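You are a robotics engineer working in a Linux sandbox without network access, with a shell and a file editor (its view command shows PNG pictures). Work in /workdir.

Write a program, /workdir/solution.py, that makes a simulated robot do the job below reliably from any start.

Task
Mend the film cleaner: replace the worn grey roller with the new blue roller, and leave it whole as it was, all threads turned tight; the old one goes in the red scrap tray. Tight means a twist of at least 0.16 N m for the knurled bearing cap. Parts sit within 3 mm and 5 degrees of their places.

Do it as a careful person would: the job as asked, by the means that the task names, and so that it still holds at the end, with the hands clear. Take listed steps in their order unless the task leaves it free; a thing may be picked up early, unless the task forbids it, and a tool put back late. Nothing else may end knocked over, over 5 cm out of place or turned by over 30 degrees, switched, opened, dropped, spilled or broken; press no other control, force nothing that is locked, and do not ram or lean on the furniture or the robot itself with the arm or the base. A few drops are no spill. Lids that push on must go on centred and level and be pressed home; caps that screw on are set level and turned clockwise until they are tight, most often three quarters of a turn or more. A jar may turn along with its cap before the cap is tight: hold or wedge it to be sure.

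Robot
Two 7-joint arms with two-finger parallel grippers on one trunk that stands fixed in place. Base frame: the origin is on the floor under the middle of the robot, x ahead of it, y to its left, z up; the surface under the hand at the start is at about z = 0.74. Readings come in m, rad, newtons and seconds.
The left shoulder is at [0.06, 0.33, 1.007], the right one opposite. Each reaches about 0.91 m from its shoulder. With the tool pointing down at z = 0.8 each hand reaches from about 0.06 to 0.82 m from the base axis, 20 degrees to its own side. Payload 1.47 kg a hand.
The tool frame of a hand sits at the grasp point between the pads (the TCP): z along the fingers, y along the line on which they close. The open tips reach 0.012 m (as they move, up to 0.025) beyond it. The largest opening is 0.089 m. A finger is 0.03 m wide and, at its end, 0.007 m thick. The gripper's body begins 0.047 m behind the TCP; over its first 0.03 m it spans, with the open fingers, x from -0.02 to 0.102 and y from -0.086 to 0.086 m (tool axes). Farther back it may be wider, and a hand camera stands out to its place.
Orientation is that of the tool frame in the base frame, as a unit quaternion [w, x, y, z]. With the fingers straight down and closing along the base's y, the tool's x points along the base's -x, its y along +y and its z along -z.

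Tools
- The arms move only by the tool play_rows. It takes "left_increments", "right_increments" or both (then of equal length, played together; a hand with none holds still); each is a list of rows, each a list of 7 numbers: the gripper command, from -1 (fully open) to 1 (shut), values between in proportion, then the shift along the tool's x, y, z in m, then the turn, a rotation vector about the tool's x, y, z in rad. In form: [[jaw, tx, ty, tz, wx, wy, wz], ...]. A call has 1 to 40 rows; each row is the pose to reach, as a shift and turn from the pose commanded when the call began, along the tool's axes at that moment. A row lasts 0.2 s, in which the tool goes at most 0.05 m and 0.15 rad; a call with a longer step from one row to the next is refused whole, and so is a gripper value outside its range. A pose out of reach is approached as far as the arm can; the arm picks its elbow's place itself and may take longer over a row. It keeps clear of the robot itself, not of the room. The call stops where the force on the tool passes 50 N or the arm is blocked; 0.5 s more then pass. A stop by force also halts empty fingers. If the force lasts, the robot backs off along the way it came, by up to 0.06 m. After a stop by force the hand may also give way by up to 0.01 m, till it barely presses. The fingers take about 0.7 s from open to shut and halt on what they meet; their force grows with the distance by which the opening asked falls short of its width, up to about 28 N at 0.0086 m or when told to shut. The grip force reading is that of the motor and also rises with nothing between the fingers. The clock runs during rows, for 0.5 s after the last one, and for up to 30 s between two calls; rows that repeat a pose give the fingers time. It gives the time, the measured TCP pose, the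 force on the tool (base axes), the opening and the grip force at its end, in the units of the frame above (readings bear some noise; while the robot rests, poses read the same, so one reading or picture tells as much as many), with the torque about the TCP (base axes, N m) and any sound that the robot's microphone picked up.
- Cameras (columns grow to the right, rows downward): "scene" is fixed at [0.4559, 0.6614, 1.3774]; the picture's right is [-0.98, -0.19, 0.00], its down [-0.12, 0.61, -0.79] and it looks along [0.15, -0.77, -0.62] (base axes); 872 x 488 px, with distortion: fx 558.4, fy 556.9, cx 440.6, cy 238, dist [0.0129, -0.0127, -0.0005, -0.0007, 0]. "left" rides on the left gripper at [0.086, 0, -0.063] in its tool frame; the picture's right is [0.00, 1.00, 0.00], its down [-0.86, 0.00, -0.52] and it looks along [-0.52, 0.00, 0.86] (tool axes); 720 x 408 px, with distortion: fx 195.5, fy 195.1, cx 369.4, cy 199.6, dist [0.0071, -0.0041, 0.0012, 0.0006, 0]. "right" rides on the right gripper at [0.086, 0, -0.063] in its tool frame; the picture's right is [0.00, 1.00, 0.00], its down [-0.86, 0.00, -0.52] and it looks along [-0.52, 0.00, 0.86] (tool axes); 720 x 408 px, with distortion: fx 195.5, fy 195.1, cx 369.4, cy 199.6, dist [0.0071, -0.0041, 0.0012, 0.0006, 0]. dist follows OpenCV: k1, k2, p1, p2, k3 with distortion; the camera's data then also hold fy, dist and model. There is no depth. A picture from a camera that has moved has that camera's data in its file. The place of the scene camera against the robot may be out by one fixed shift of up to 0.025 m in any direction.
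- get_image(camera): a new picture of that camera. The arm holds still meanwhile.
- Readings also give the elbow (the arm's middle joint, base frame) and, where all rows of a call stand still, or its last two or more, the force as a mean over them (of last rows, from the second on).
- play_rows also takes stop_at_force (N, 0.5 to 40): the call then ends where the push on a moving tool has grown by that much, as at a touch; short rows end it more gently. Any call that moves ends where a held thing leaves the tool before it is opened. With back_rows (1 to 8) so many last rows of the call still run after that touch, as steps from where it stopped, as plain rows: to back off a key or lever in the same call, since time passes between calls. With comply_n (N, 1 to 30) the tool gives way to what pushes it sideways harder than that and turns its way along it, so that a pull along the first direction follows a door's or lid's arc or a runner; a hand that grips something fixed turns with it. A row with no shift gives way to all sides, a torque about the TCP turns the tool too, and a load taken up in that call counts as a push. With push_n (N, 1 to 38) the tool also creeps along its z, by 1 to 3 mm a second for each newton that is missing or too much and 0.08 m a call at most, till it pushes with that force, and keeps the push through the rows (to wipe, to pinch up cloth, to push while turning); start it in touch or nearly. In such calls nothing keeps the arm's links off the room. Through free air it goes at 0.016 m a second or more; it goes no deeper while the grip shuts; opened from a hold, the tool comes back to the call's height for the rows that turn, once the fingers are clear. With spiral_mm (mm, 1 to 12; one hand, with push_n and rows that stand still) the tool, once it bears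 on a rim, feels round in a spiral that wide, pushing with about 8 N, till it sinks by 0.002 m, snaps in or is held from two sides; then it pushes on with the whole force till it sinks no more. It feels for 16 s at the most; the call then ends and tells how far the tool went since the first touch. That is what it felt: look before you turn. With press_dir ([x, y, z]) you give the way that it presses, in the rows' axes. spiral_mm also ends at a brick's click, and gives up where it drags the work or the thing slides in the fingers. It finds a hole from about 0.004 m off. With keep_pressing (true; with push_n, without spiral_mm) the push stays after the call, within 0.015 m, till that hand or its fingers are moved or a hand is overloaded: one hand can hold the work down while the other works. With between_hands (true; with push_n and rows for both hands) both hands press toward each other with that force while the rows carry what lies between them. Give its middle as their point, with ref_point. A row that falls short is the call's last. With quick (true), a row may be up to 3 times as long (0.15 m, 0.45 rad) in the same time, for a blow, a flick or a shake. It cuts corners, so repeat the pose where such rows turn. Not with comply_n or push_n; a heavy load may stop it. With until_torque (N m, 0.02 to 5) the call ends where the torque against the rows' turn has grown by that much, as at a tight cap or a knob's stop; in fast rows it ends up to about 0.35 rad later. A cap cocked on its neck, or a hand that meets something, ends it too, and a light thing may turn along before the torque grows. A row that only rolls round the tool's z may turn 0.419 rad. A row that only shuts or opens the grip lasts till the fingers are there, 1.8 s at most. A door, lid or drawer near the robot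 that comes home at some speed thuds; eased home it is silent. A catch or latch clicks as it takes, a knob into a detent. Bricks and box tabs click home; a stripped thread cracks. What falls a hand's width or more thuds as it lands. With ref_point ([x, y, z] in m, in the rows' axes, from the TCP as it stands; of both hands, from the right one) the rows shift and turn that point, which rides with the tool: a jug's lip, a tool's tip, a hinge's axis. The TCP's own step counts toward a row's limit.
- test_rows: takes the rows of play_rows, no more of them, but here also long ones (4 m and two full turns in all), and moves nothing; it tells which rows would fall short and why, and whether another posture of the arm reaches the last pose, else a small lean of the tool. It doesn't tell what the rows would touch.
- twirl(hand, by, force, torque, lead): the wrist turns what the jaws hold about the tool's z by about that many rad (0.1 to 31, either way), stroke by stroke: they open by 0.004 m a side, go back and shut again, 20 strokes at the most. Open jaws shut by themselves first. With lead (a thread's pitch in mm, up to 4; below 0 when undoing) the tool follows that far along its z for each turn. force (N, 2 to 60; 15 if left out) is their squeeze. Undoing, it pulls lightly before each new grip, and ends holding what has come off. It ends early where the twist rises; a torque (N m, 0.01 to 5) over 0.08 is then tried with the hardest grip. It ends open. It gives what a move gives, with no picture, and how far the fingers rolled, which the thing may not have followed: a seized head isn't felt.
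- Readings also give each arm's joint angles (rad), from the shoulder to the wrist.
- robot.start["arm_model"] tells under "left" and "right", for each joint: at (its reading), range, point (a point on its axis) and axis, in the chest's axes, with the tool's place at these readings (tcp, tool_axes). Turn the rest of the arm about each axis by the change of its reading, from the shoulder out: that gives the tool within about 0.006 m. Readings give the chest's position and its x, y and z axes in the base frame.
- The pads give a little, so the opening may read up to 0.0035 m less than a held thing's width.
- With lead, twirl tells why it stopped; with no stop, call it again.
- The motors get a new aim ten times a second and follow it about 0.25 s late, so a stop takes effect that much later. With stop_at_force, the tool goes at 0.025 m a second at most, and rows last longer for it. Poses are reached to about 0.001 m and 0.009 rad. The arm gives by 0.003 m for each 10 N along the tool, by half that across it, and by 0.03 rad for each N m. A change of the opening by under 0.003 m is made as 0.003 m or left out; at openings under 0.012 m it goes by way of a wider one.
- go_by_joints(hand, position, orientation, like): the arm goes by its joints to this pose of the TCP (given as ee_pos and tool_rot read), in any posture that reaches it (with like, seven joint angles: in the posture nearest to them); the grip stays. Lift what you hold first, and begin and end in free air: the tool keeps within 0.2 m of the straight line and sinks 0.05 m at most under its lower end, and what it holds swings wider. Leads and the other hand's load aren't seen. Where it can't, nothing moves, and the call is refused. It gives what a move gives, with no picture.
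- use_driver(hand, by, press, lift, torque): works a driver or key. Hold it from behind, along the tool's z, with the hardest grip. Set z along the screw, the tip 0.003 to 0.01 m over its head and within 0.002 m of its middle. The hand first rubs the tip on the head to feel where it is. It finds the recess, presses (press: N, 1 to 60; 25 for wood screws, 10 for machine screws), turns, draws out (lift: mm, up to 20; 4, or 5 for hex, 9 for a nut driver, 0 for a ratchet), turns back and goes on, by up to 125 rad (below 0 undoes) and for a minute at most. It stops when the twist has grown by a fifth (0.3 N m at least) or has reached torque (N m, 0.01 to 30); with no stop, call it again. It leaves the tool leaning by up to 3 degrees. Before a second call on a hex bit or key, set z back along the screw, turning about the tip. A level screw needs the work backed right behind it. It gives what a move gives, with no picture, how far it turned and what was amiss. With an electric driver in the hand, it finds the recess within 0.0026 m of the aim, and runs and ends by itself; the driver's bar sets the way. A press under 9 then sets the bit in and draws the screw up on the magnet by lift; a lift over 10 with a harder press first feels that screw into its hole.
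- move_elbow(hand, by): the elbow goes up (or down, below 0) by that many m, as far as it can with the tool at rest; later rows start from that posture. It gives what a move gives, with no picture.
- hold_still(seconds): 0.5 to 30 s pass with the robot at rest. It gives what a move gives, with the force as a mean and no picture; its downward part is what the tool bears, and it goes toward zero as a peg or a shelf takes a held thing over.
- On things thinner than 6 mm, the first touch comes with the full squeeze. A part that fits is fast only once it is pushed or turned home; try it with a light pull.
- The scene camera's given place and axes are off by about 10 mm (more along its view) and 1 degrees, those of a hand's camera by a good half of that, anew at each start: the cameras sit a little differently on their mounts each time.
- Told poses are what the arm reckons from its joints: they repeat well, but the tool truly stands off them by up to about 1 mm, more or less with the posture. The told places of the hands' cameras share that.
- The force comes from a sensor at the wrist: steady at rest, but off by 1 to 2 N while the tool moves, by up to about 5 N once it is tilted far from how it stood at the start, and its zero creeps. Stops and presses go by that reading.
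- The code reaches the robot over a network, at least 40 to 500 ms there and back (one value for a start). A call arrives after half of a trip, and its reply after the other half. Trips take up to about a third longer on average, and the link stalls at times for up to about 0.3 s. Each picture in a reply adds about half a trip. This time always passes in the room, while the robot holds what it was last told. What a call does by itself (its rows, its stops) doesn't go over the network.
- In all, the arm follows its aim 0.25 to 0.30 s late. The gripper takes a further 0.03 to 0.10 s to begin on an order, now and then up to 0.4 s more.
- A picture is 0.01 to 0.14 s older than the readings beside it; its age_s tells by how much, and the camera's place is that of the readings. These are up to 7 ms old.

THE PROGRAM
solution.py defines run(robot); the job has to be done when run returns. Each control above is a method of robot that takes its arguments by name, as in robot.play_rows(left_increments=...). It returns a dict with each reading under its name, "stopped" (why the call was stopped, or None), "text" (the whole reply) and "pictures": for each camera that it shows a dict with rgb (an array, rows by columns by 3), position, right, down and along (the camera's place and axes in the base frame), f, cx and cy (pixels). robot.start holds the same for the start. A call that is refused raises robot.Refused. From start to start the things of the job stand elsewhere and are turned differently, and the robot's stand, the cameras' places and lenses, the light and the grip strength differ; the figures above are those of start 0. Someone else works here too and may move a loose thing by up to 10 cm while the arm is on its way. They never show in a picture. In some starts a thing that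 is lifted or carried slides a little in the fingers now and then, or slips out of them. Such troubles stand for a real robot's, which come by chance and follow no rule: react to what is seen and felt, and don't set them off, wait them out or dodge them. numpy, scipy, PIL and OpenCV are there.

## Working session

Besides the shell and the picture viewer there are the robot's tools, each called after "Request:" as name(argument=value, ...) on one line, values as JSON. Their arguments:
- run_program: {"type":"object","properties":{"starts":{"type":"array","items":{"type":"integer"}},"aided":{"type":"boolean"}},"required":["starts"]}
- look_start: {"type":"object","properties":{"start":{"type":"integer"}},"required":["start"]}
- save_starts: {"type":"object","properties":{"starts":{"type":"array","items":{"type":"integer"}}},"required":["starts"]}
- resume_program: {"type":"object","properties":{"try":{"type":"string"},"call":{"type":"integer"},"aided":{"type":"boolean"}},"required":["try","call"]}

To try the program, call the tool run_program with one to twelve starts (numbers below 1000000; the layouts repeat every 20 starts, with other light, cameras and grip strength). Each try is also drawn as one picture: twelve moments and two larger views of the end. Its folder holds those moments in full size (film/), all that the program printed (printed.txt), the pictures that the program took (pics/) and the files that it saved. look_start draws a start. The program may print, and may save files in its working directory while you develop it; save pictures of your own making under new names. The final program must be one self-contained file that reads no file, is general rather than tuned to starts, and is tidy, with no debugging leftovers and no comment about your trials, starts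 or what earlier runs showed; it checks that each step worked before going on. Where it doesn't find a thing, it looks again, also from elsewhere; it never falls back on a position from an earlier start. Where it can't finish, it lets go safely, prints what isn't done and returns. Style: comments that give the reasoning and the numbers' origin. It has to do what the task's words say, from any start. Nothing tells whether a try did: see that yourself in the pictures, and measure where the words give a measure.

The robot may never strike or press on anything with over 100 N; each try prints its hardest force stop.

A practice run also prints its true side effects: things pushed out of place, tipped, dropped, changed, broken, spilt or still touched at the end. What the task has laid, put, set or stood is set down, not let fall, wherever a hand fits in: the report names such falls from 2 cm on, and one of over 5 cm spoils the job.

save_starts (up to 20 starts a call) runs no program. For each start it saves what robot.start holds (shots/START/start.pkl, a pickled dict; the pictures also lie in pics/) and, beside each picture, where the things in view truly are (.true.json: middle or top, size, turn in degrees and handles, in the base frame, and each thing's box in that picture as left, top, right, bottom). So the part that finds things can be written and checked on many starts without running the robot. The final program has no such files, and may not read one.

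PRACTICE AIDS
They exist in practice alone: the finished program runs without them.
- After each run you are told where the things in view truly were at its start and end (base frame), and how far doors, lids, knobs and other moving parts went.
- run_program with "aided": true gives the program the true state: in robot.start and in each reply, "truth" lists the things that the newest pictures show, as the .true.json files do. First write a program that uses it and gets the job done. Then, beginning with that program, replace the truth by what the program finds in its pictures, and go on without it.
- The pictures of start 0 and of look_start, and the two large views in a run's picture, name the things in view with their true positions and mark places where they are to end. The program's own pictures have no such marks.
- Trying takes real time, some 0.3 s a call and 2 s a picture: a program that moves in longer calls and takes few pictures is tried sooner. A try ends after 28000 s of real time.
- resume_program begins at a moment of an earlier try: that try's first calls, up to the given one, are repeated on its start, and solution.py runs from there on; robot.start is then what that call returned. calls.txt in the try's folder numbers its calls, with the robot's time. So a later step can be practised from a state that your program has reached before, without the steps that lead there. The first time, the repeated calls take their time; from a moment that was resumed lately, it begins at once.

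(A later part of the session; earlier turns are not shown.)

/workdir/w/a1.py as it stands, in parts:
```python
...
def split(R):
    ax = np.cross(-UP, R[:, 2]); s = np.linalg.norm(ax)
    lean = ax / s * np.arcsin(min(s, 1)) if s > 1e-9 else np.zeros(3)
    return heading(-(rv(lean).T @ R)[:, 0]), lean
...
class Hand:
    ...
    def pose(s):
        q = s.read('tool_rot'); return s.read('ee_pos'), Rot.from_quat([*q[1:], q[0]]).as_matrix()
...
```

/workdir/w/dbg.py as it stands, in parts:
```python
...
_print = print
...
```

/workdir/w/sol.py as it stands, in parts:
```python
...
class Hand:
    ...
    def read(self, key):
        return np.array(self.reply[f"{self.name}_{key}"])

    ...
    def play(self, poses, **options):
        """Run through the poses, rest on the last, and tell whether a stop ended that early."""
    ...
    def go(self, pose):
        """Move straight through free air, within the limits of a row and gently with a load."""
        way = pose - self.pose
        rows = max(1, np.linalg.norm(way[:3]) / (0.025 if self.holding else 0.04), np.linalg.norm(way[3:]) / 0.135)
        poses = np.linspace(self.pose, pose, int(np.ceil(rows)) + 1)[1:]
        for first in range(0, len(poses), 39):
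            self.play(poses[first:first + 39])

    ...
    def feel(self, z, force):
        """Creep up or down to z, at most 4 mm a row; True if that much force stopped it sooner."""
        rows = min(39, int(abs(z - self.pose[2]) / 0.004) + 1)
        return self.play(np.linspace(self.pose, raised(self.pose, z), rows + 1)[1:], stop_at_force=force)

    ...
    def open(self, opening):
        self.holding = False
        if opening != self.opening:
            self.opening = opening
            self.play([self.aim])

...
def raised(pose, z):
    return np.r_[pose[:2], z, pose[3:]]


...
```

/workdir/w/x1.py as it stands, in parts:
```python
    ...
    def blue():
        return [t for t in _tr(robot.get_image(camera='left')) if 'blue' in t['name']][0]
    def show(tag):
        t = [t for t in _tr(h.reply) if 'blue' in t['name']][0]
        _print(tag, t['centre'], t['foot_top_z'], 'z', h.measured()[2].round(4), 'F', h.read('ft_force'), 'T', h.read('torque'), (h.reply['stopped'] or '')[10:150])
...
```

```bash
cd /workdir; cat -n w/sol.py | sed -n 380,800p
```

```text
   380	        raise Failed(f"the place is beyond the {self.name} hand's reach")
   381	
   382	    def play(self, poses, **options):
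   383	        """Run through the poses, rest on the last, and tell whether a stop ended that early."""
   384	        back, jaw = attitude(self.aim).inv(), 1 - 2 * self.opening / JAW_SPAN
   385	        rows = [np.r_[jaw, back.apply(pose[:3] - self.aim[:3]), (back * attitude(pose)).as_rotvec()].tolist()
   386	                for pose in [*poses, poses[-1]]]
   387	        self.reply = self.robot.play_rows(**{f"{self.name}_increments": rows}, **options)
   388	        stopped, measured = self.reply["stopped"], self.measured()
   389	        error = measured - poses[-1]
   390	        astray = np.linalg.norm(error[:3]) > 0.008 or np.linalg.norm(error[3:]) > 0.06
   391	        if stopped and "row's line" in stopped:         # a touch, always sought straight up or down
   392	            self.pose = self.aim = raised(poses[-1], measured[2])
   393	        elif stopped or astray or "push_n" in options:
   394	            self.pose = self.aim = measured
   395	        else:                                           # a free hand shows errors of the reckoning
   396	            self.pose, self.aim = poses[-1], poses[-1] + (0 if self.opening == 0 else error / 3)
   397	        if self.holding and self.read("width") < 0.022:     # the thinnest part is 0.03 m
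   398	            self.holding = False
   399	            raise Failed("the part slipped out of the fingers")
   400	        if (stopped or astray) and not options:
   401	            raise Failed(stopped or f"the {self.name} hand fell short of its pose")
   402	        return bool(stopped)
   403	
   404	    def go(self, pose):
   405	        """Move straight through free air, within the limits of a row and gently with a load."""
   406	        way = pose - self.pose
   407	        rows = max(1, np.linalg.norm(way[:3]) / (0.025 if self.holding else 0.04), np.linalg.norm(way[3:]) / 0.135)
   408	        poses = np.linspace(self.pose, pose, int(np.ceil(rows)) + 1)[1:]
   409	        for first in range(0, len(poses), 39):
   410	            self.play(poses[first:first + 39])
   411	
   412	    def travel(self, pose, z):
   413	        """Go there without passing lower than z on the way."""
   414	        if self.pose[2] < z - 0.002:
   415	            self.go(raised(self.pose, z))
   416	        if pose[2] < z - 0.002:
   417	            self.go(raised(pose, z))
   418	        self.go(pose)
   419	
   420	    def feel(self, z, force):
   421	        """Creep up or down to z, at most 4 mm a row; True if that much force stopped it sooner."""
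   422	        rows = min(39, int(abs(z - self.pose[2]) / 0.004) + 1)
   423	        return self.play(np.linspace(self.pose, raised(self.pose, z), rows + 1)[1:], stop_at_force=force)
   424	
   425	    def screw(self, angle, step=0.41, **options):
   426	        """Turn anticlockwise, rising as a cap's thread does; True if a stop ended that early."""
   427	        end = self.pose + [0, 0, PITCH * angle / TAU, angle, 0, 0]
   428	        return self.play(np.linspace(self.pose, end, int(np.ceil(abs(angle) / step)) + 1), **options)
   429	
   430	    def open(self, opening):
   431	        self.holding = False
   432	        if opening != self.opening:
   433	            self.opening = opening
   434	            self.play([self.aim])
   435	
   436	    def grip(self, *widths):
   437	        """Shut on a part of one of these widths. The pads give, so it may read 3.5 mm thinner."""
   438	        self.open(0)
   439	        if not min(widths) - 0.005 < self.read("width") < max(widths) + 0.003:
   440	            raise Failed(f"the fingers shut to {self.read('width'):.4f} m, not to {max(widths)} m")
   441	        self.holding = True
   442	
   443	    def regrip(self, point, roll):
   444	        """Free the fingers, spin them round a standing cap and take it with the TCP at `point`."""
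   445	        self.open(max(self.opening, CAP_WIDTH + 0.012))
   446	        end = self.pose_at(point, roll)
   447	        start = np.r_[point, self.pose[3], 0, 0]
   448	        self.play(np.linspace(start, end, int(np.ceil(abs(end[3] - start[3]) / 0.41)) + 1))
   449	        self.grip(CAP_WIDTH)
   450	
   451	    def rest(self, z):
   452	        """Clear the work by way of height z, and unwind the arm: working close to the shoulder,
   453	        its first and third joints drift against each other towards their stops."""
   454	        if np.linalg.norm(self.pose[:3] - self.home) < 0.01:
   455	            return
   456	        roll = np.clip(self.roll(self.pose, self.pose[3]), ROLL_MIN, ROLL_MAX)
   457	        home = self.pose_at(self.home, roll)
   458	        if self.pose[2] < self.home[2]:
   459	            with suppress(Failed):      # a wound-up arm may fall short; the joints' move mends that
   460	                self.travel(home, z)
   461	        if self.pose[2] < z - 0.002:
   462	            raise Failed(f"the {self.name} hand can't rise from the work")
   463	        elbow_up = [self.side * (roll - home[3]), 0.3, 0, 1.8, 0, 1.1, self.side * (roll - np.pi)]
   464	        self.reply = self.robot.go_by_joints(hand=self.name, position=self.home.tolist(), like=np.array(elbow_up).tolist(),
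   465	                                             orientation=np.roll(attitude(home).as_quat(), 1).tolist())
   466	        self.pose = self.aim = self.measured()
   467	
   468	
   469	def raised(pose, z):
   470	    return np.r_[pose[:2], z, pose[3:]]
   471	
   472	
   473	# ---------------------------------------------------------------- the job
   474	
   475	# The TCP over a cap's top and a roller's axis: the pads then cover the knob, or reach well past
   476	# the roller's widest part, while their tips stay clear of the plate and of the roller's rest.
   477	CAP_GRIP, ROLLER_GRIP = 0.003, 0.011
   478	TIGHT, SNUG = 0.16, 0.26            # the task's least twist, and one just short of the thread's hard stop
   479	TRIES = 4
   480	
   481	
   482	class Job:
   483	    def __init__(self, robot):
   484	        self.robot = robot
   485	        self.hands = self.left, self.right = Hand(robot, "left"), Hand(robot, "right")
   486	        self.table = 0.74           # as told, until it is felt
   487	        self.studs = {}             # for each hand: the dot of its cap when that is tight,
   488	        self.seen_studs = {}        # the same as it looks from where that hand fits a roller,
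   489	        self.caps = {}              # and where that dot was last
   490	        self.rollers = {}           # for each colour: x, y, z and heading, as last known
   491	        self.tray = None
   492	
   493	    # Heights of the TCP. The studs and a fitted roller stand 0.049 m high, a cap hangs 0.033 m
   494	    # under the TCP, and 0.011 m are left for a part that slides in the fingers. Loads go no
   495	    # higher than that, so that one that slips out doesn't fall far.
   496	    @property
   497	    def carry_z(self):
   498	        return self.table + 0.093
   499	
   500	    @property
   501	    def clear_z(self):
   502	        return self.table + CAP_TOP + TIP_REACH + 0.02
   503	
   504	    def other(self, hand):
   505	        return self.right if hand is self.left else self.left
   506	
   507	    def other_cap(self, hand):
   508	        return self.caps.get(self.other(hand), self.studs[self.other(hand)])
   509	
   510	    def outward(self, hand):
   511	        """The direction along the roller's axis towards this hand's stud."""
   512	        return level(heading(self.studs[hand] - self.studs[self.other(hand)]))
   513	
   514	    def front(self):
   515	        return np.cross(UP, self.outward(self.left))
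   516	
   517	    def seat(self):
   518	        """x, y, z and heading of a roller that lies in the slots."""
   519	        middle = at(sum(self.studs.values()) / 2, self.table + AXLE_HEIGHT)
   520	        return np.r_[middle, heading(self.outward(self.left))]
   521	
   522	    # ------------------------------------------------------------ looking for things
   523	
   524	    def survey(self, hand, point):
   525	        """A picture from 0.2 m over a point, or as near to that as the arm moves with ease."""
   526	        out = np.clip(apart(point, hand.shoulder) - 0.04, 0.46, 0.6)
   527	        place = hand.shoulder + out * level(np.clip(heading(point[:3] - hand.shoulder), -1, 1))
   528	        hand.open(JAW_SPAN)
   529	        roll = ROLL_MIN if hand is self.left else ROLL_MAX
   530	        hand.travel(hand.pose_at(at(place, point[2] + 0.2), roll), self.clear_z)
   531	        return hand.look()
   532	
   533	    def on_leaflet(self, view, thing):
   534	        """Whether a thing may be only its picture on the leaflet. Those show more than 0.13 m
   535	        behind the cleaner's axis, with white paper round them."""
   536	        behind = self.studs and (self.seat()[:3] - thing[:3]) @ self.front() > 0.13
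   537	        return behind and np.mean(view.sample(grid(thing, 0.1, 0.005))[..., 1] > 160) > 0.04
   538	
   539	    def seek(self, hand, name, find, around, but=()):
   540	        """Look from one place after another until two lines of sight to a thing meet just over
   541	        the table, which gives its height too. Look-alikes at the places `but` are passed over."""
   542	        sightings = []
   543	        for ahead, aside in ((0, 0.07), (0, -0.07), (-0.12, 0), (0, 0.2), (0, -0.2), (0.12, 0), (-0.2, -0.35), (-0.2, 0.35)):
   544	            place = around[:3] + [ahead, aside * hand.side, 0]
   545	            if apart(place, self.other(hand).pose) < 0.3:
   546	                continue
   547	            view = self.survey(hand, place)
   548	            things = [thing for thing in find(view, place, 0.3) if not self.on_leaflet(view, thing)]
   549	            things.sort(key=lambda thing: apart(thing, around))
   550	            for thing, (eye, earlier) in product(things, sightings):
   551	                point, miss = crossing(view.eye, thing[:3], eye, earlier[:3])
   552	                is_sure = apart(eye, view.eye) > 0.05 and miss < 0.01 and abs(point[2] - around[2]) < 0.05
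   553	                if is_sure and nearest(but, point, 0.03) is None:
   554	                    return np.r_[point, thing[3:]]
   555	            sightings += [(view.eye, thing) for thing in things]
   556	        raise Lost(f"the {name} is nowhere to be seen")
   557	
   558	    def approach(self, hand, name, find, thing, hover, but=()):
   559	        """Go to the pose `hover(thing)` and return the thing as it is seen from there. It may
   560	        have been moved or have fallen elsewhere; then it is sought anew."""
   561	        for _ in range(TRIES):
   562	            hand.travel(hover(thing), self.clear_z)
   563	            seen = nearest(find(hand.look(), thing[:3], 0.04), thing, 0.02)
   564	            if seen is not None:
   565	                return seen
   566	            thing = self.seek(hand, name, find, thing, but)
   567	        raise Lost(f"the {name} isn't where it seems to be from above")
   568	
   569	    def locate_cleaner(self, hand):
   570	        ahead = at(hand.shoulder * [1, 0, 0] + [0.55, 0, 0], self.table + CAP_TOP)      # where both hands reach
   571	        cleaner = self.seek(hand, "film cleaner", find_cleaners, ahead)
   572	        for each in self.hands:
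   573	            self.studs[each] = cleaner[:3] + each.side * level(cleaner[3] % np.pi) * CAP_SPACING / 2
   574	
   575	    def measure_cap(self, hand):
   576	        """Find this hand's cap exactly, and calibrate its camera on it.
   577	
   578	        The camera sits over a centimetre off its told place, while the fits need a millimetre.
   579	        That error turns with the wrist and the dot stays, so views from all round part the two."""
   580	        sightings, top, height_doubt = [], self.studs[hand], 0.01
   581	
   582	        def sight(pose):
   583	            hand.go(pose)
   584	            view = hand.look()
   585	            dot = nearest(find_dots(view, top, 0.05), top, 0.05)
   586	            if dot is None:
   587	                self.locate_cleaner(hand)
   588	                raise Failed("the cap's dot isn't in the picture")
   589	            sightings.append((view.picture, view.project(dot)))
   590	            hand.mount, dot = calibrate(sightings, top, height_doubt)
   591	            return dot
   592	
   593	        first, last = (ROLL_MIN, ROLL_MAX)[::hand.side]
   594	        hand.open(JAW_SPAN)
   595	        top = sight(hand.pose_at(top + 0.12 * UP - 0.05 * level(heading(top - hand.shoulder)), first))
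   596	        top = sight(hand.pose_at(top + 0.07 * UP, np.pi))
   597	        hand.open(0)
   598	        hand.go(hand.pose_at(top + 0.06 * UP, first))
   599	        if not hand.feel(top[2], 3):
   600	            raise Failed("the fingertips didn't meet the cap")
   601	        top, height_doubt = at(top, hand.pose[2] - TIP_REACH), 0.0001
   602	        hand.mount, top = calibrate(sightings, top, height_doubt)
   603	        hand.go(raised(hand.pose, hand.pose[2] + 0.006))
   604	        hand.open(JAW_SPAN)
   605	        for roll, height in ((first, 0.03), (np.pi, 0.006), (last, 0.006)):
   606	            top = sight(hand.pose_at(top + height * UP, roll))
   607	        # Last, the dot is put where the end of a held roller's sleeve shows over the slots.
   608	        outward = self.outward(hand)
   609	        top = sight(hand.astride(top - 0.07 * outward, heading(-outward), ROLLER_GRIP))
   610	        picture, pixel = sightings[-1]
   611	        self.seen_studs[hand] = View(picture, hand.mount).on_plane(pixel, top[2])
   612	        self.studs[hand] = self.caps[hand] = top
   613	        self.table = top[2] - CAP_TOP
   614	        # The worn roller serves as a grey card.
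   615	        strip = at(top, self.table + AXLE_HEIGHT) - np.outer(np.linspace(0.055, 0.155, 100), outward)
   616	        hand.gain = 120 / np.nanmedian(View(sightings[0][0], hand.mount).sample(strip[None])[0], axis=0)
   617	
   618	    # ------------------------------------------------------------ the caps
   619	
   620	    def cap_stands(self, hand, rise):
   621	        """Whether the cap between the fingers stands `rise` over its tight place. The camera sees
   622	        the dot 52 degrees from above, so 2 mm of height shift it by 2.6 mm."""
   623	        place = self.studs[hand] + rise * UP
   624	        return nearest(find_dots(hand.look(), place, 0.02), place, 0.0028) is not None
   625	
   626	    def unscrew(self, hand):
   627	        """Turn the cap stroke by stroke until it lifts off its stud."""
   628	        for stroke in range(8):
   629	            rise = min(ON_THREAD, PITCH * stroke * STROKE / TAU)
   630	            hand.regrip(self.studs[hand] + (CAP_GRIP + rise) * UP, ROLL_MIN)
   631	            before = hand.measured()
   632	            hand.screw(STROKE)
   633	            # The cap pulls the yielding hand onto its axis along the line on which the fingers
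   634	            # close; the lines at the two ends of a stroke cross, and so fix that axis.
   635	            ends = np.array([before, hand.measured()])
   636	            lines = level(ends[:, 3] + TAU / 4)[:, :2]
   637	            axis = np.linalg.solve(lines, np.sum(lines * ends[:, :2], axis=1))
   638	            self.studs[hand] = at(axis, self.studs[hand][2])
   639	            if (stroke + 1) * STROKE > TURNS * TAU and not hand.feel(self.carry_z, 6):
   640	                return
   641	        raise Failed("the cap doesn't come off its stud")
   642	
   643	    def straddle_cap(self, hand, top, rolls=(np.pi, 1.5 * np.pi)):
   644	        """Lower the open fingers round a cap, at the first roll where they get down to its knob."""
   645	        hand.open(0.054)
   646	        for roll in rolls:
   647	            hand.go(hand.pose_at(at(top, hand.pose[2]), roll))
   648	            if not hand.feel(top[2] + CAP_GRIP, 6):
   649	                return
   650	            if hand.pose[2] < top[2] + CAP_GRIP + 0.004:    # the tips stand on something low
   651	                return hand.go(raised(hand.pose, hand.pose[2] + 0.004))
   652	            hand.go(raised(hand.pose, self.clear_z))
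   653	        raise Failed("the fingers land on something beside the cap")
   654	
   655	    def look_down_on_cap(self, hand, near):
   656	        """A view from straight over a toppled cap, the middle of its top, and its knob's side."""
   657	        beside = near - CAMERA_OFFSET * level(heading(near - hand.shoulder))
   658	        hand.travel(hand.pose_at(beside + 0.13 * UP, np.pi), self.clear_z)
   659	        view = hand.look()
   660	        neck = nearest(find_toppled_caps(view, near, 0.05), near, 0.03)
   661	        if neck is None:
   662	            raise Failed("no toppled cap lies under the camera")
   663	        knob = knob_side(view, neck)
   664	        return view, neck if knob is None else neck + 0.009 * level(knob), knob
   665	
   666	    def stand_cap_up(self, hand):
   667	        """Take a toppled cap to an open spot and turn it upright, a quarter turn at a time."""
   668	        spot = self.free_spot(hand, 0.22, 0.06)
   669	        brass = [*self.studs.values(), self.other_cap(hand)]
   670	        cap = self.seek(hand, "cap", find_toppled_caps, at(self.caps[hand], self.table + CAP_HEIGHT), brass)
   671	        view, cap, knob = self.look_down_on_cap(hand, at(cap, max(cap[2] + 0.003, self.table + CAP_HEIGHT)))
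   672	        # It tends to roll up against something, so it is first taken wherever the fingers fit in.
   673	        facings = (knob or 0) + np.radians([0, 90, 25, 115, -25, 65])
   674	        facings = sorted(facings, key=partial(finger_room, view, cap), reverse=True)
   675	        self.straddle_cap(hand, cap, [hand.either_roll(cap, facing) for facing in facings[:3]])
   676	        hand.grip(CAP_HEIGHT, CAP_WIDTH)
   677	        self.set_cap_down(hand, spot, np.pi, self.carry_z)
   678	        # The hand will tip over towards its own side, so a lying cap's neck has to point that way.
   679	        roll = np.pi - 1.4 * hand.side
   680	        view, cap, knob = self.look_down_on_cap(hand, self.caps[hand])
   681	        self.straddle_cap(hand, cap, [roll if knob is None else hand.either_roll(cap, knob)])
   682	        hand.grip(CAP_WIDTH)
   683	        faces_knob = knob is not None and np.cos(hand.pose[3] - knob) > 0
   684	        self.set_cap_down(hand, spot, (roll + np.pi * faces_knob) % TAU, hand.pose[2] + 0.015)
   685	        upright = hand.pose_at(spot + CAP_HEIGHT * UP, roll)
   686	        hand.go(upright)
   687	
   688	        def leaning(angle, rise=0.0):
   689	            pose = np.r_[upright[:4], angle * level(upright[3] + TAU / 4)[:2]]
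   690	            pose[:3] = spot + (0.016 + rise) * UP - 0.016 * attitude(pose).apply(UP)
   691	            return pose
   692	        for _ in range(2 if knob is None else 1):
   693	            hand.go(leaning(-0.47))         # the camera is then 0.025 m over the table,
   694	            hand.grip(CAP_WIDTH)
   695	            hand.go(leaning(-0.47, 0.012))
   696	            hand.go(leaning(1.1, 0.012))    # and here the gripper's body is
   697	            hand.feel(hand.pose[2] - 0.02, 3)
   698	            hand.open(0.046)
   699	        hand.go(upright)
   700	
   701	    def pick_cap(self, hand):
   702	        """Take this hand's cap, from its stud or from wherever it stands, and lift it."""
   703	        def find():
   704	            return self.approach(hand, "cap", find_dots, self.caps[hand],
   705	                                 lambda dot: hand.pose_at(dot + 0.037 * UP, np.pi), [self.other_cap(hand)])
   706	        try:
   707	            cap = self.caps[hand] = find()
   708	        except Lost:
   709	            self.stand_cap_up(hand)
   710	            cap = self.caps[hand] = find()
   711	        if apart(cap, self.studs[hand]) < 0.015:
   712	            self.straddle_cap(hand, self.studs[hand])
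   713	            self.unscrew(hand)
   714	        else:       # two grips crosswise push it onto the tool's axis
   715	            self.straddle_cap(hand, cap)
   716	            hand.grip(CAP_WIDTH)
   717	            hand.open(0.06)
   718	            hand.regrip(at(cap, hand.measured()[2]), 1.5 * np.pi)
   719	            hand.go(raised(hand.pose, max(self.carry_z, hand.pose[2] + 0.02)))
   720	
   721	    def free_spot(self, hand, ahead, radius):
   722	        """A bare bit of table at least that far in front of this hand's stud."""
   723	        spots = [at(self.studs[hand], self.table) + (ahead + more) * self.front() + aside * self.outward(hand)
   724	                 for more in (0, 0.04) for aside in (-0.04, 0, 0.05, -0.1, 0.1)]
   725	        view = self.survey(hand, spots[0])
   726	        for spot in spots:      # over 4 mm, shade changes a colour by a few percent, an edge by far more
   727	            log = np.log(cv2.GaussianBlur(view.sample(grid(spot, radius, 0.002)), (0, 0), 1) + 10)
   728	            if np.max(np.hypot(*np.gradient(log, axis=(0, 1)))) < 0.06:
   729	                return spot
   730	        raise Failed("there is no bare spot in front of the cleaner")
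   731	
   732	    def set_cap_down(self, hand, spot, roll, by_z):
   733	        self.caps[hand] = top = spot + CAP_HEIGHT * UP
   734	        hand.travel(hand.pose_at(top + 0.02 * UP, roll), by_z)
   735	        if not hand.feel(top[2] - 0.008, 3):
   736	            raise Failed("the cap didn't meet the table")
   737	        hand.open(0.06)
   738	
   739	    def remove_cap(self, hand):
   740	        spot = self.free_spot(hand, 0.13, 0.036)        # the cleaner's plate reaches 0.08 m to the front
   741	        self.pick_cap(hand)
   742	        self.set_cap_down(hand, spot, hand.roll(hand.pose, hand.pose[3]), self.carry_z)
   743	        top = self.caps[hand]
   744	        hand.go(raised(hand.pose, top[2] + 0.035))
   745	        if nearest(find_dots(hand.look(), top, 0.02), top, 0.01) is None:
   746	            raise Failed("the cap doesn't stand where it was set down")
   747	
   748	    def start_cap(self, hand):
   749	        """Lower the held cap onto the start of its thread, feeling round if it lands on the rim."""
   750	        stud = self.studs[hand]
   751	        hand.travel(hand.pose_at(at(stud, self.carry_z), ROLL_MAX), hand.pose[2])
   752	        self.caps[hand] = stud
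   753	        if not hand.feel(stud[2], 3):
   754	            raise Failed("the cap didn't meet its stud")
   755	        if not self.cap_stands(hand, ON_THREAD):
   756	            hand.play([hand.aim] * 2, push_n=5, spiral_mm=4)
   757	            if not self.cap_stands(hand, ON_THREAD):
   758	                raise Failed("the cap doesn't sink onto its thread")
   759	
   760	    def refit_cap(self, hand):
   761	        self.pick_cap(hand)
   762	        self.start_cap(hand)
   763	        grip, turned = self.studs[hand] + CAP_GRIP * UP, 0.0
   764	        for _ in range(6):
   765	            hand.regrip(grip + max(0, ON_THREAD - PITCH * turned / TAU) * UP, ROLL_MAX)
   766	            # The thread takes only under a light push: 1.2 mm of the arm's give make 4 N.
   767	            hand.pose = start = raised(hand.pose, hand.pose[2] - 0.0012)
   768	            # A stop takes effect late, so the stroke that may end the thread goes slowly.
   769	            step = 0.41 if turned + STROKE < TURNS * TAU - 1 else 0.13
   770	            stopped = hand.screw(-STROKE, step, until_torque=0.12)
   771	            turned += start[3] - hand.pose[3]
   772	            if stopped:
   773	                break
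   774	        if not stopped or turned < (TURNS - 0.5) * TAU:
   775	            raise Failed(f"the cap {'binds' if stopped else 'still spins'} after {turned / TAU:.1f} turns")
   776	        hand.regrip(grip, np.pi + 0.5)
   777	        twists = []
   778	        for _ in range(22):     # the twist builds up over the thread's last half radian
   779	            hand.screw(-0.04)
   780	            twists.append(hand.read("torque")[2])
   781	            if twists[-1] >= SNUG:
   782	                break
   783	        hand.open(0.06)
   784	        twist = max(twists) - hand.read("torque")[2]        # the open hand reads the sensor's zero
   785	        if twist < TIGHT + 0.04 or not self.cap_stands(hand, 0):
   786	            raise Failed(f"the cap isn't home at a twist of {twist:.2f} N m")
   787	        print(f"The {hand.name} cap is tight: {turned / TAU:.1f} turns, {twist:.2f} N m.")
   788	
   789	    # ------------------------------------------------------------ the rollers
   790	
   791	    def pick_roller(self, hand, colour):
   792	        """Take a roller by its middle, wherever it lies, and lift it."""
   793	        def grip_pose(roller):
   794	            """Of the two ways round, that which is less of a turn from the way over the slots."""
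   795	            wanted = hand.roll(self.seat(), heading(-self.outward(hand)))
   796	            facing = min(roller[3], roller[3] + np.pi, key=lambda way: abs(hand.roll(roller, way) - wanted))
   797	            return hand.astride(at(roller, max(roller[2], self.table + ROLLER_RADIUS)), facing, ROLLER_GRIP)
   798	
   799	        name, find = f"{colour} roller", partial(find_bars, colour)
   800	        if colour not in self.rollers:      # the spare lies somewhere beside the cleaner
```

```bash
cd /workdir/w; ls; cat mk.sh; cat dbg.py; cat inj0.py; cat inj1.py; cat x1.py; cat rep.sh; cat ed.py
```

```text
a1.py
base.py
caprep.sh
cols.pkl
ctx.sh
dbg.py
ds.py
e1.py
e2.py
e3.py
e4.py
e5.py
e6.py
e7.py
ed.py
gains.pkl
h.png
inj0.py
inj1.py
lay.py
m.png
m2.png
mk.sh
mont.py
mounts.pkl
old
rep.sh
res.pkl
sc0.png
sc12.png
sc16.png
sc4.png
sc8.png
slips.py
sol.py
t1.py
t10.py
t11.py
t12.py
t13.py
t14.py
t15.py
t16.py
t2.py
t3.py
t4.py
t5.py
t6.py
t7.py
t8.py
t9.py
v0.py
v1.py
v2.py
x1.py
z0.png
#!/bin/bash
cd /workdir/w; cat sol.py dbg.py "$@" > ../solution.py; python -m py_compile ../solution.py && echo built


# ================= development wrapper =================
import pickle, sys, traceback
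np.set_printoptions(suppress=True, linewidth=250, precision=4)
_n = [0]; _calls = [0]; _notes = []
_print = print
def print(*a): _notes.append(' '.join(map(str, a))); _print('##', *a)
def _who():
    f = sys._getframe(2); names = []
    while f and f.f_code.co_name not in ('attempt', 'run'): names.append(f.f_code.co_name); f = f.f_back
    return '.'.join(n for n in names[::-1] if n[0] not in '_<')
def _tr(r): return [t for t in (r.get('truth') or []) if 'centre' in t]
_play = Hand.play
def _p(s, poses, **k):
    who = _who()
    if 'HOOK' in globals(): HOOK(s, who, poses, k)
    try: return _play(s, poses, **k)
    finally:
        r = s.reply; m = s.measured(); e = (m - poses[-1]) * 1e3; ih = ''
        ts = [t for t in _tr(r) if np.linalg.norm(t['centre'] - m[:3]) < 0.04 and ('cap' in t['name'] or t['name'].endswith('roller'))]
        if ts: t = ts[0]; ih = f"IH {np.round(attitude(m).inv().apply(t['centre'] - m[:3]) * 1e3, 1)} y{t['yaw']:.0f} t{t['tilt']} z{t['centre'][2]}"
        _print(f"t{r['time']:.0f} {s.name[0]} {who[-34:]}", m[:4], 'e', np.round(e[:3], 1), np.round(e[3:]).astype(int), 'F', s.read('ft_force'), 'T', s.read('torque'), 'w', s.read('width'), 'j', s.read('joint angles')[[0, 1, 2, 6]].round(1), (r['stopped'] or '')[29:60], ih)
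Hand.play = _p
def _l(s):
    r = s.robot.get_image(camera=s.name); p = dict(r['pictures'][s.name]); who = _who()
    p.update(reading={k: v for k, v in s.reply.items() if k not in ('pictures', 'arm_model', 'text')}, truth=r.get('truth'), cam=s.name, mount=s.mount, gain=s.gain)
    pickle.dump(p, open(f'p_{_n[0]:03d}_{s.name[0]}_{who}.pkl', 'wb')); _print('LOOK', _n[0], who); _n[0] += 1
    v = View(r['pictures'][s.name], s.mount, s.gain); v.truth = _tr(r); return v
Hand.look = _l
def _wrap(name):
    f = globals()[name]
    def g(*a):
        out = f(*a); v = [x for x in a if isinstance(x, View)][0]; txt = []
        for o in (out if isinstance(out, list) else [] if out is None else [out]):
            key = 'cap' if name == 'find_dots' else 'blue' if name.startswith('meas') else a[0] if name == 'find_bars' else 'cap' if 'cap' in name else 'grey'
            ts = [t for t in getattr(v, 'truth', []) if key in t['name'] and apart(t['centre'], o) < 0.05]
            txt.append(f"{o}" + (f" err {np.round((o[:3] - ts[0]['centre'] - (0.015 * UP if name == 'find_dots' else 0)) * 1e3, 1)}" if ts else ''))
        _print('   ', name, a[0] if isinstance(a[0], str) else '', '; '.join(txt) or 'NONE')
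        return out
    globals()[name] = g
for _name in [k for k in list(globals()) if k.startswith(('find_', 'measure_'))]: _wrap(_name)
_ks = knob_side
def knob_side(view, sleeve):
    out = _ks(view, sleeve); _print('    KNOB', out, [t for t in view.truth if 'cap' in t['name'] and apart(t['centre'], sleeve) < 0.05]); return out
_seek = Job.seek
def _s(s, hand, name, *a, **k):
    out = _seek(s, hand, name, *a, **k); _print('    SEEK', name, out); return out
Job.seek = _s
def run(robot):
    job = None
    try:
        job = globals()['JOB'] = Job(robot); job.run()
    except Exception: _notes.append(traceback.format_exc()[-700:]); _print(traceback.format_exc())
    finally:
        if job: _print('STATE table', job.table, 'studs', list(job.studs.values()), 'seen', list(job.seen_studs.values()), 'mounts', [h.mount * 1e3 for h in job.hands])
        if job: _print('TIME', max(h.reply['time'] for h in job.hands))
        r = robot.get_image(camera='scene')
        for t in _tr(r): _print('END', t)
        _print((' ' * 99 + '\n') * 30)
_LAY = np.array([[0.609, 0.217], [0.618, 0.289], [0.675, 0.31], [0.612, 0.27], [0.591, 0.295], [0.49, 0.27], [0.541, 0.387], [0.636, 0.309], [0.614, 0.26], [0.555, 0.146], [0.506, 0.213], [0.643, 0.278], [0.514, 0.394], [0.633, 0.189], [0.485, 0.228], [0.605, 0.278], [0.618, 0.389], [0.573, 0.23], [0.485, 0.358], [0.521, 0.209]])

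_done = set()
def HOOK(s, who, poses, k):
    b = [t for t in _tr(s.robot.start) if 'blue' in t['name']][0]['centre']
    lay = int(np.argmin(np.linalg.norm(_LAY - b[:2], axis=1)))
    for n, (hand, name, frac, *kick) in enumerate(FAULTS.get(lay, [])):
        if n in _done or not s.holding or s.name[0] != hand or not who.endswith(name): continue
        _done.add(n); m = max(1, int(round(len(poses) * frac)))
        _play(s, poses[:m].copy(), **k)
        here = s.pose.copy()
        if kick: _play(s, np.linspace(here, here + kick[0], 9)[1:])
        for jaw in (-0.3, 1): s.robot.play_rows(**{s.name + '_increments': [[jaw, 0, 0, 0, 0, 0, 0]] * 3}) if jaw < 0 else None
        s.holding = False; s.opening = 0.058
        _play(s, np.linspace(s.pose, here + [0, 0, 0.025, 0, 0, 0], 9)[1:]); s.opening = 0; _play(s, [s.pose]); s.holding = True
        print('INJECT', hand, name, frac); poses[:] = s.pose
        for t in _tr(s.robot.get_image(camera='scene')): _print('NOW', t['name'], t['centre'], t['yaw'], t['tilt'])
        return
_P = 'remove_cap.set_cap_down.travel.go'
FAULTS = {0: [('l', 'refit_cap.pick_cap.go', 1), ('r', 'scrap_grey_roller.go', 0.4)],
 1: [('r', 'scrap_grey_roller.go', 0.25), ('l', 'start_cap.travel.go', 0.5)],
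 2: [('r', 'scrap_grey_roller.go', 0.6), ('l', 'start_cap.travel.go', 1), ('r', 'refit_cap.pick_cap.go', 1)],
 3: [('r', 'scrap_grey_roller.go', 1), ('l', 'start_cap.travel.go', 0.85), ('l', 'fit_blue_roller.go', 1)],
 5: [('r', _P, 0.4), ('r', 'scrap_grey_roller.go', 0.8)],
 6: [('r', 'start_cap.travel.go', 0.7), ('l', 'fit_blue_roller.go', 0.75)],
 7: [('r', _P, 0.15), ('r', 'scrap_grey_roller.go', 0.35)],
 13: [('r', _P, 0.4), ('l', 'fit_blue_roller.go', 0.5)],
 14: [('l', 'start_cap.travel.go', 0.65), ('r', 'start_cap.travel.go', 0.8)],
 15: [('l', 'fit_blue_roller.go', 0.3), ('r', 'start_cap.travel.go', 0.5)],
 18: [('l', 'fit_blue_roller.go', 0.92), ('r', 'scrap_grey_roller.go', 0.5)],
 19: [('l', 'start_cap.travel.go', 0.3), ('r', 'scrap_grey_roller.go', 0.18)]}

def run(robot):
    st = robot.start
    st.setdefault('chest position', [0, 0, 1.007]); st.setdefault('arm_model', {'left': {'point': [[0.06, 0.33, 0]]}})
    h = Hand(robot, 'left'); h.opening = 0; h.holding = True
    Hand.play = _play
    def blue():
        return [t for t in _tr(robot.get_image(camera='left')) if 'blue' in t['name']][0]
    def show(tag):
        t = [t for t in _tr(h.reply) if 'blue' in t['name']][0]
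        _print(tag, t['centre'], t['foot_top_z'], 'z', h.measured()[2].round(4), 'F', h.read('ft_force'), 'T', h.read('torque'), (h.reply['stopped'] or '')[10:150])
    base = h.pose.copy()
    for dx, dy, yaw in [(0, 0, 0), (0, 1, 0), (1, 0, 0), (-1, 0, 0), (2, 0, 0), (0, 0, 0.015), (0, 2, 0), (0, -2, 0), (0, 3, 0), (0, -3, 0), (0, 4.5, 0), (1, -4.5, 0)]:
        h.go(base); t = blue()
        p = h.pose + np.r_[np.array([0.58 + dx * 1e-3, -0.015 + dy * 1e-3, 0.801]) - t['centre'], yaw, 0, 0]
        h.go(p); h.feel(p[2] - 0.034, 7); show(f'== {dx} {dy} {yaw} feel')
        h.play([h.aim] * 6, push_n=6, keep_pressing=True); show('   push')
        h.go(raised(h.pose, base[2]))
    _print((' ' * 99 + '\n') * 30)
#!/bin/bash
# summary of one batch of runs
for d in $(ls -dv /workdir/runs/$1_*); do echo "== $(basename $d) $(grep -h '^TIME' $d/printed.txt)"; grep -h '^##\|Error' $d/printed.txt | sed 's/## The \(.\)[a-z]* cap is tight: /\1 /; s/## The film cleaner is mended./OK/; s/ turns,//; s/ N m\.//' | cut -c1-170 | tr '\n' '|'; echo; done
import sys
class Ed:
    def __init__(s,f='/workdir/w/sol.py'): s.f=f; s.s=open(f).read()
    def r(s,a,b):
        assert s.s.count(a)==1,(s.s.count(a),a); s.s=s.s.replace(a,b)
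    def between(s,a,b,new):
        assert s.s.count(a)==1,(s.s.count(a),a); i=s.s.index(a); j=s.s.index(b,i); s.s=s.s[:i]+new+s.s[j:]
    def w(s): open(s.f,'w').write(s.s)
```

```bash
cd /workdir; cat -n w/sol.py | sed -n 788,960p; cat w/caprep.sh; cat w/ctx.sh; cat w/slips.py
```

```text
   788	
   789	    # ------------------------------------------------------------ the rollers
   790	
   791	    def pick_roller(self, hand, colour):
   792	        """Take a roller by its middle, wherever it lies, and lift it."""
   793	        def grip_pose(roller):
   794	            """Of the two ways round, that which is less of a turn from the way over the slots."""
   795	            wanted = hand.roll(self.seat(), heading(-self.outward(hand)))
   796	            facing = min(roller[3], roller[3] + np.pi, key=lambda way: abs(hand.roll(roller, way) - wanted))
   797	            return hand.astride(at(roller, max(roller[2], self.table + ROLLER_RADIUS)), facing, ROLLER_GRIP)
   798	
   799	        name, find = f"{colour} roller", partial(find_bars, colour)
   800	        if colour not in self.rollers:      # the spare lies somewhere beside the cleaner
   801	            beside = at(self.studs[hand] + 0.12 * self.outward(hand), self.table + 0.024)
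   802	            self.rollers[colour] = self.seek(hand, name, find, beside)
   803	        hand.open(0.07)
   804	        roller = self.approach(hand, name, find, self.rollers[colour],
   805	                               lambda roller: raised(grip_pose(roller), roller[2] + 0.08))
   806	        doubt = 0.008       # of a height found from afar; a grip that is too deep does no harm
   807	        if apart(roller, self.seat()) < 0.02 and askew(roller[3], self.seat()[3]) < 0.06:
   808	            roller, doubt = self.seat(), 0
   809	        self.rollers[colour] = roller
   810	        hand.go(raised(grip_pose(roller), roller[2] + 0.05))
   811	        if colour == "blue":
   812	            roller, doubt = measure_blue_roller(hand.look(), roller), 0
   813	            if roller is None or apart(roller, self.rollers[colour]) > 0.02:
   814	                raise Failed("the blue roller is no longer under the hand")
   815	        pose = grip_pose(roller)
   816	        hand.open(0.052)
   817	        hand.go(raised(pose, pose[2] + 0.035))
   818	        if hand.feel(pose[2] - doubt, 6):           # the tips stand on what the roller lies on
   819	            hand.go(raised(hand.pose, hand.pose[2] + 0.005))
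   820	        hand.grip(2 * ROLLER_RADIUS)
   821	        if hand.feel(max(self.carry_z - 0.005, hand.pose[2] + 0.02), 12):       # it weighs 2.4 N
   822	            raise Failed(f"the {name} is caught on something")
   823	
   824	    def scrap_grey_roller(self, hand):
   825	        find = partial(find_bars, "red")
   826	        rim = self.table + TRAY_HEIGHT
   827	        beside = at(self.studs[hand] + 0.15 * self.outward(hand), rim)
   828	        self.tray = raised(self.seek(hand, "red tray", find, beside if self.tray is None else self.tray), rim)
   829	        self.rollers.setdefault("grey", self.seat())
   830	        self.pick_roller(hand, "grey")
   831	        z = hand.pose[2] - ROLLER_GRIP
   832	        # Held across the tray, the roller leaves both of its ends in view, and shows if it was moved.
   833	        for _ in range(TRIES):
   834	            across = self.tray[3] + TAU / 4
   835	            across += np.pi * round((hand.pose[3] - across) / np.pi)
   836	            hand.go(hand.astride(at(self.tray, z), across, ROLLER_GRIP))
   837	            self.rollers["grey"] = raised(self.tray, self.table + TRAY_FLOOR + ROLLER_RADIUS)
   838	            seen = nearest(find(hand.look(), self.tray[:3], 0.15), self.tray, 0.15)
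   839	            if seen is None:
   840	                raise Failed("the tray is no longer under the hand")
   841	            moved, self.tray = apart(seen, self.tray) > 0.01, seen
   842	            if not moved:
   843	                break
   844	        along = min(self.tray[3], self.tray[3] + np.pi, key=lambda way: abs(hand.roll(self.tray, way) - np.pi))
   845	        self.rollers["grey"] = place = raised(self.tray, self.table + TRAY_FLOOR + ROLLER_RADIUS)
   846	        hand.travel(hand.astride(at(place, rim + ROLLER_RADIUS + 0.008), along, ROLLER_GRIP), hand.pose[2])
   847	        if not hand.feel(place[2], 5) or hand.pose[2] > place[2] + ROLLER_GRIP + 0.012:
   848	            raise Failed("the grey roller didn't come down on the tray's floor")
   849	        hand.open(0.046)
   850	        hand.go(raised(hand.pose, self.clear_z))
   851	        view = self.survey(hand, place)
   852	        tray = nearest(find(view, self.tray[:3], 0.15), self.tray, 0.15)
   853	        if tray is None or nearest(find_bars("grey", view, at(tray, place[2]), 0.05), tray, 0.04) is None:
   854	            raise Failed("the grey roller isn't seen in the tray")
   855	
   856	    def fit_blue_roller(self, hand):
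   857	        """Lay the new roller in the slots. Its round axle centres itself across them, but its
   858	        collars have only 1.5 mm of play along them, so it is aimed by its own picture."""
   859	        self.pick_roller(hand, "blue")
   860	        outward = self.outward(hand)
   861	        seat = at(self.seen_studs[hand] - outward * CAP_SPACING / 2, self.table + AXLE_HEIGHT)
   862	        side = np.cross(outward, UP)
   863	        hand.go(hand.astride(at(seat, hand.pose[2] - ROLLER_GRIP), heading(-outward), ROLLER_GRIP))
   864	        self.rollers["blue"] = self.seat()
   865	        over, nudge = hand.pose[2], np.zeros(3)
   866	        for _ in range(8):
   867	            held = hand.pose[:3] + attitude(hand.pose).apply(UP) * ROLLER_GRIP
   868	            roller = measure_blue_roller(hand.look(), np.r_[held, heading(outward)])
   869	            if roller is None:
   870	                raise Failed("the blue roller isn't seen in the fingers")
   871	            if abs(roller[4]) > 0.04:       # it has tipped in the fingers
   872	                hand.go(hand.pose - np.r_[np.zeros(4), roller[4] * side[:2]])
   873	                continue
   874	            home = hand.pose + np.r_[seat + nudge - roller[:3], np.zeros(3)]
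   875	            hand.go(raised(home, home[2] + 0.028))      # the collars are then just over the studs
   876	            hand.feel(home[2] - 0.006, 7)
   877	            if hand.pose[2] < home[2] + 0.004:
   878	                break
   879	            # A collar has landed: on the end that the roller lies too far towards.
   880	            end = np.sign(hand.read("torque") @ side)
   881	            nudge -= 0.0015 * end * outward
   882	            hand.go(raised(hand.pose, over))
   883	        else:
   884	            raise Failed("the blue roller doesn't sink into the slots")
   885	        hand.open(0.052)
   886	        hand.go(raised(hand.pose, over))
   887	        roller = measure_blue_roller(hand.look(), np.r_[seat, heading(outward)])
   888	        if roller is None or apart(roller, seat) > 0.004 or roller[2] > seat[2] + 0.004:
   889	            raise Failed("the blue roller isn't seen lying in the slots")
   890	
   891	    # ------------------------------------------------------------ the course of the work
   892	
   893	    def let_go(self, hand):
   894	        """Set down whatever the hand holds, where it is, and withdraw."""
   895	        with suppress(Failed, self.robot.Refused):
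   896	            if hand.holding:
   897	                hand.feel(self.table + TIP_REACH, 5)
   898	        with suppress(Failed, self.robot.Refused):
   899	            hand.open(max(hand.opening, 0.052))
   900	        with suppress(Failed, self.robot.Refused):
   901	            hand.rest(self.clear_z)
   902	
   903	    def attempt(self, what, step, hand):
   904	        for _ in range(TRIES):
   905	            try:
   906	                self.other(hand).rest(self.clear_z)
   907	                joints = hand.read("joint angles")
   908	                if joints[1] < 0 or abs(joints[2]) > 1.4:
   909	                    hand.rest(self.clear_z)
   910	                step(hand)
   911	                return True
   912	            except (Failed, self.robot.Refused) as trouble:
   913	                print(f"Trying to {what}: {trouble}.")
   914	                self.let_go(hand)
   915	        return False
   916	
   917	    def run(self):
   918	        steps = [("find the film cleaner", self.locate_cleaner, self.left),
   919	                 ("measure the left cap", self.measure_cap, self.left),
   920	                 ("take the left cap off", self.remove_cap, self.left),
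   921	                 ("measure the right cap", self.measure_cap, self.right),
   922	                 ("take the right cap off", self.remove_cap, self.right),
   923	                 ("lay the grey roller in the tray", self.scrap_grey_roller, self.right),
   924	                 ("fit the blue roller", self.fit_blue_roller, self.left),
   925	                 ("screw the left cap tight", self.refit_cap, self.left),
   926	                 ("screw the right cap tight", self.refit_cap, self.right)]
   927	        while steps and self.attempt(*steps[0]):
   928	            steps.pop(0)
   929	        for hand in self.hands:
   930	            self.let_go(hand)
   931	        print("Not done: " + "; ".join(step[0] for step in steps) + "." if steps else "The film cleaner is mended.")
   932	
   933	
   934	def run(robot):
   935	    Job(robot).run()
for d in $(ls -dv /workdir/runs/$1_*); do echo == $(basename $d); grep -h '^##\|KNOB\|Error' $d/printed.txt | sed "s/Trying to [a-z]* the //; s/'name': 'knurled bearing cap', //; s/'size'.*'yaw'/yaw/; s/, 'foot.*//; s/knurled bearing //; s/remove_cap.set_cap_down.travel.go//; s/.*slipped out.*/SLIP/; s/## The \(.\)[a-z]* cap is tight: /\1 /; s/## The film cleaner is mended./OK/; s/ turns,//; s/ N m\.//; s/ *KNOB.*centre'/K/; s/## //" | cut -c1-90 | tr '\n' '|'; echo; done
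#!/bin/bash
# ctx.sh run pattern before [nth]
f=/workdir/runs/$1/printed.txt; n=$(grep -n "$2" $f | sed -n "${4:-1}p" | cut -d: -f1); echo "== $1"; sed -n "$((n-$3)),$((n+${5:-0}))p" $f | sed -E 's/^(t[0-9]+ .) [^ ]*(\.[a-z_]+\.[a-z_]+) /\1 \2 /; s/ T \[[^]]*\]//; s/  +/ /g' | cut -c1-220
import sys,re,glob,numpy as np
for d in sorted(glob.glob('/workdir/runs/'+sys.argv[1]+'_*')):
    last=None
    for l in open(d+'/printed.txt'):
        m=re.search(r'IH \[([^\]]*)\] y\S+ t(\d+)',l); w=re.search(r' w ([\d.]+)',l)
        if m and w and 0.02<float(w.group(1))<0.04:
            v=np.array(m.group(1).split(),float)
            if last is not None and np.linalg.norm(v-last[0])>2.5: print(d[14:],*l.split()[:3],last[0],'->',v,'tilt',last[1],m.group(2))
            last=(v,m.group(2))
        elif w: last=None
```

View /workdir/start0/pics/000_scene.png

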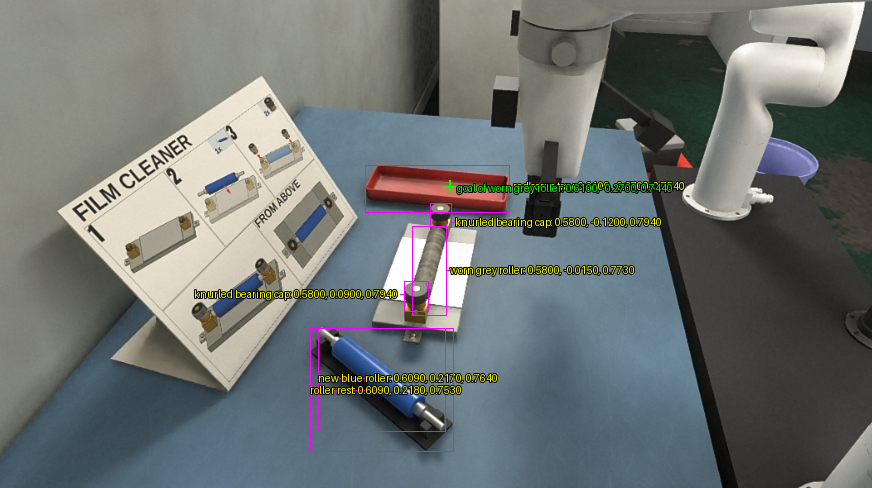

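```bash
cd /workdir; cat runs/014*/printed.txt | grep -v '^ *$' | cut -c1-260; ls runs | tail -30
```

```text
== 0 0 0 feel [0.58, -0.015, 0.773] [0.753, 0.793] z 0.7842 F [ 0.1 -0.1 -2.1] T [0.06 0.06 0.03]  row 10 (left hand): the force on the tool changed by as much as was asked; the commanded pose now lies on the row's line, as far along as t
   push [0.58, -0.015, 0.773] [0.753, 0.792] z 0.7842 F [-2.3  1.5  2.7] T [0.1  0.07 0.03] 
== 0 1 0 feel [0.58, -0.014, 0.773] [0.753, 0.793] z 0.784 F [-0.7 -0.2 -1.6] T [0.14 0.   0.31]  row 10 (left hand): the force on the tool changed by as much as was asked; the commanded pose now lies on the row's line, as far along as t
   push [0.58, -0.014, 0.773] [0.753, 0.792] z 0.784 F [-2.4  1.5  2.9] T [0.02 0.05 0.09] 
== 1 0 0 feel [0.58, -0.015, 0.788] [0.767, 0.808] z 0.799 F [-0.9 -0.2 -2.1] T [ 0.11 -0.01  0.08]  row 6 (left hand): the force on the tool changed by as much as was asked; the commanded pose now lies on the row's line, as far along as th
   push [0.58, -0.015, 0.775] [0.755, 0.795] z 0.7862 F [-0.6  0.5 -2.2] T [0.04 0.05 0.1 ] 
== -1 0 0 feel [0.58, -0.015, 0.773] [0.753, 0.792] z 0.7842 F [ 0.5  0.1 -0.9] T [ 0.21 -0.01 -0.06]  row 10 (left hand): the force on the tool changed by as much as was asked; the commanded pose now lies on the row's line, as far along as t
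   push [0.58, -0.015, 0.773] [0.753, 0.792] z 0.7842 F [-0.7  0.6  4.3] T [0.44 0.09 0.21] 
== 2 0 0 feel [0.582, -0.016, 0.79] [0.769, 0.811] z 0.8008 F [-1.2  0.2 -2.6] T [ 0.   -0.04 -0.05]  row 6 (left hand): the force on the tool changed by as much as was asked; the commanded pose now lies on the row's line, as far along as th
   push [0.581, -0.017, 0.789] [0.769, 0.81] z 0.8002 F [-3.  -0.3  2.6] T [-0.01  0.06 -0.11] 
== 0 0 0.015 feel [0.58, -0.014, 0.773] [0.753, 0.792] z 0.784 F [-0.1  0.1 -2.1] T [-0.06  0.    0.  ]  row 10 (left hand): the force on the tool changed by as much as was asked; the commanded pose now lies on the row's line, as far along as t
   push [0.58, -0.014, 0.773] [0.753, 0.792] z 0.784 F [-2.5  1.3  3. ] T [ 0.08  0.02 -0.05] 
== 0 2 0 feel [0.58, -0.014, 0.774] [0.753, 0.794] z 0.7849 F [ 0.2 -0.9 -3.3] T [0.05 0.01 0.17]  row 9 (left hand): the force on the tool changed by as much as was asked; the commanded pose now lies on the row's line, as far along as th
   push [0.58, -0.014, 0.773] [0.753, 0.792] z 0.7839 F [-3.2  1.2  3.6] T [-0.23  0.06  0.17] 
== 0 -2 0 feel [0.58, -0.017, 0.785] [0.763, 0.807] z 0.7964 F [ 0.2 -0.2 -3. ] T [0.   0.02 0.  ]  row 6 (left hand): the force on the tool changed by as much as was asked; the commanded pose now lies on the row's line, as far along as th
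   push [0.58, -0.016, 0.774] [0.753, 0.794] z 0.785 F [-2.9  2.1  2.9] T [-0.38  0.06  0.  ] 
== 0 3 0 feel [0.58, -0.014, 0.773] [0.753, 0.793] z 0.7842 F [ 0.3 -1.  -1.3] T [-0.11  0.    0.05]  row 10 (left hand): the force on the tool changed by as much as was asked; the commanded pose now lies on the row's line, as far along as t
   push [0.58, -0.014, 0.773] [0.753, 0.792] z 0.784 F [-2.5  1.3  3.6] T [-0.14  0.03  0.08] 
== 0 -3 0 feel [0.58, -0.018, 0.781] [0.761, 0.801] z 0.7926 F [-0.2  1.  -1.9] T [-0.07  0.   -0.01]  row 8 (left hand): the force on the tool changed by as much as was asked; the commanded pose now lies on the row's line, as far along as th
   push [0.58, -0.018, 0.781] [0.761, 0.801] z 0.7922 F [-2.8  3.   2.3] T [-0.29  0.03 -0.01] 
== 0 4.5 0 feel [0.58, -0.011, 0.779] [0.756, 0.802] z 0.7904 F [-0.4 -0.5 -1. ] T [0.15 0.   0.04]  row 8 (left hand): the force on the tool changed by as much as was asked; the commanded pose now lies on the row's line, as far along as th
   push [0.58, -0.011, 0.779] [0.755, 0.802] z 0.7899 F [-1.5 -0.3  3.3] T [0.51 0.06 0.16] 
== 1 -4.5 0 feel [0.58, -0.02, 0.78] [0.759, 0.802] z 0.7911 F [-0.7  0.2 -1.7] T [-0.05  0.02  0.07]  row 8 (left hand): the force on the tool changed by as much as was asked; the commanded pose now lies on the row's line, as far along as th
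   push [0.58, -0.02, 0.78] [0.758, 0.802] z 0.7907 F [-2.7  2.   2.7] T [-0.17  0.03  0.08] 
010_start48
010_start49
010_start50
011_start33
011_start41
011_start42
011_start46
011_start47
011_start50
012_start31
012_start33
012_start42
012_start43
012_start45
012_start47
012_start48
012_start50
013_start33
013_start34
013_start35
013_start38
013_start39
013_start40
013_start41
013_start42
013_start43
013_start45
013_start46
013_start47
014_start30
```

```bash
cd /workdir/w; python - <<'E'
s=open('x1.py').read()
a=s.index("    for dx, dy, yaw in"); b=s.index("    _print((' ' * 99")
s=s[:a]+'''    for dx, dy, yaw in [(2, 0, 0), (-2.5, 0, 0), (3, 1, 0), (0, -3, 0), (0, 4.5, 0), (1, -4.5, 0), (2, 3, 0), (0, 0, 0.03)]:
        h.go(base); t = blue()
        p = h.pose + np.r_[np.array([0.58 + dx * 1e-3, -0.015 + dy * 1e-3, 0.801]) - t['centre'], yaw, 0, 0]
        h.go(p); h.feel(p[2] - 0.034, 7); show(f'== {dx} {dy} {yaw} feel')
        h.play([h.aim] * 9, push_n=6, keep_pressing=True); show('   push')
        for k in range(2):
            if h.pose[2] > p[2] - 0.024:
                h.play([h.aim] * 2, push_n=6, spiral_mm=4); show('   spiral'); _print('      ', h.reply['time'], [l for l in h.reply['text'].split('\\n') if 'spiral' in l or 'touch' in l])
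        h.go(raised(h.pose, base[2]))
'''+s[b:]
open('x2.py','w').write(s)
E
./mk.sh x2.py
```

```text
built
```

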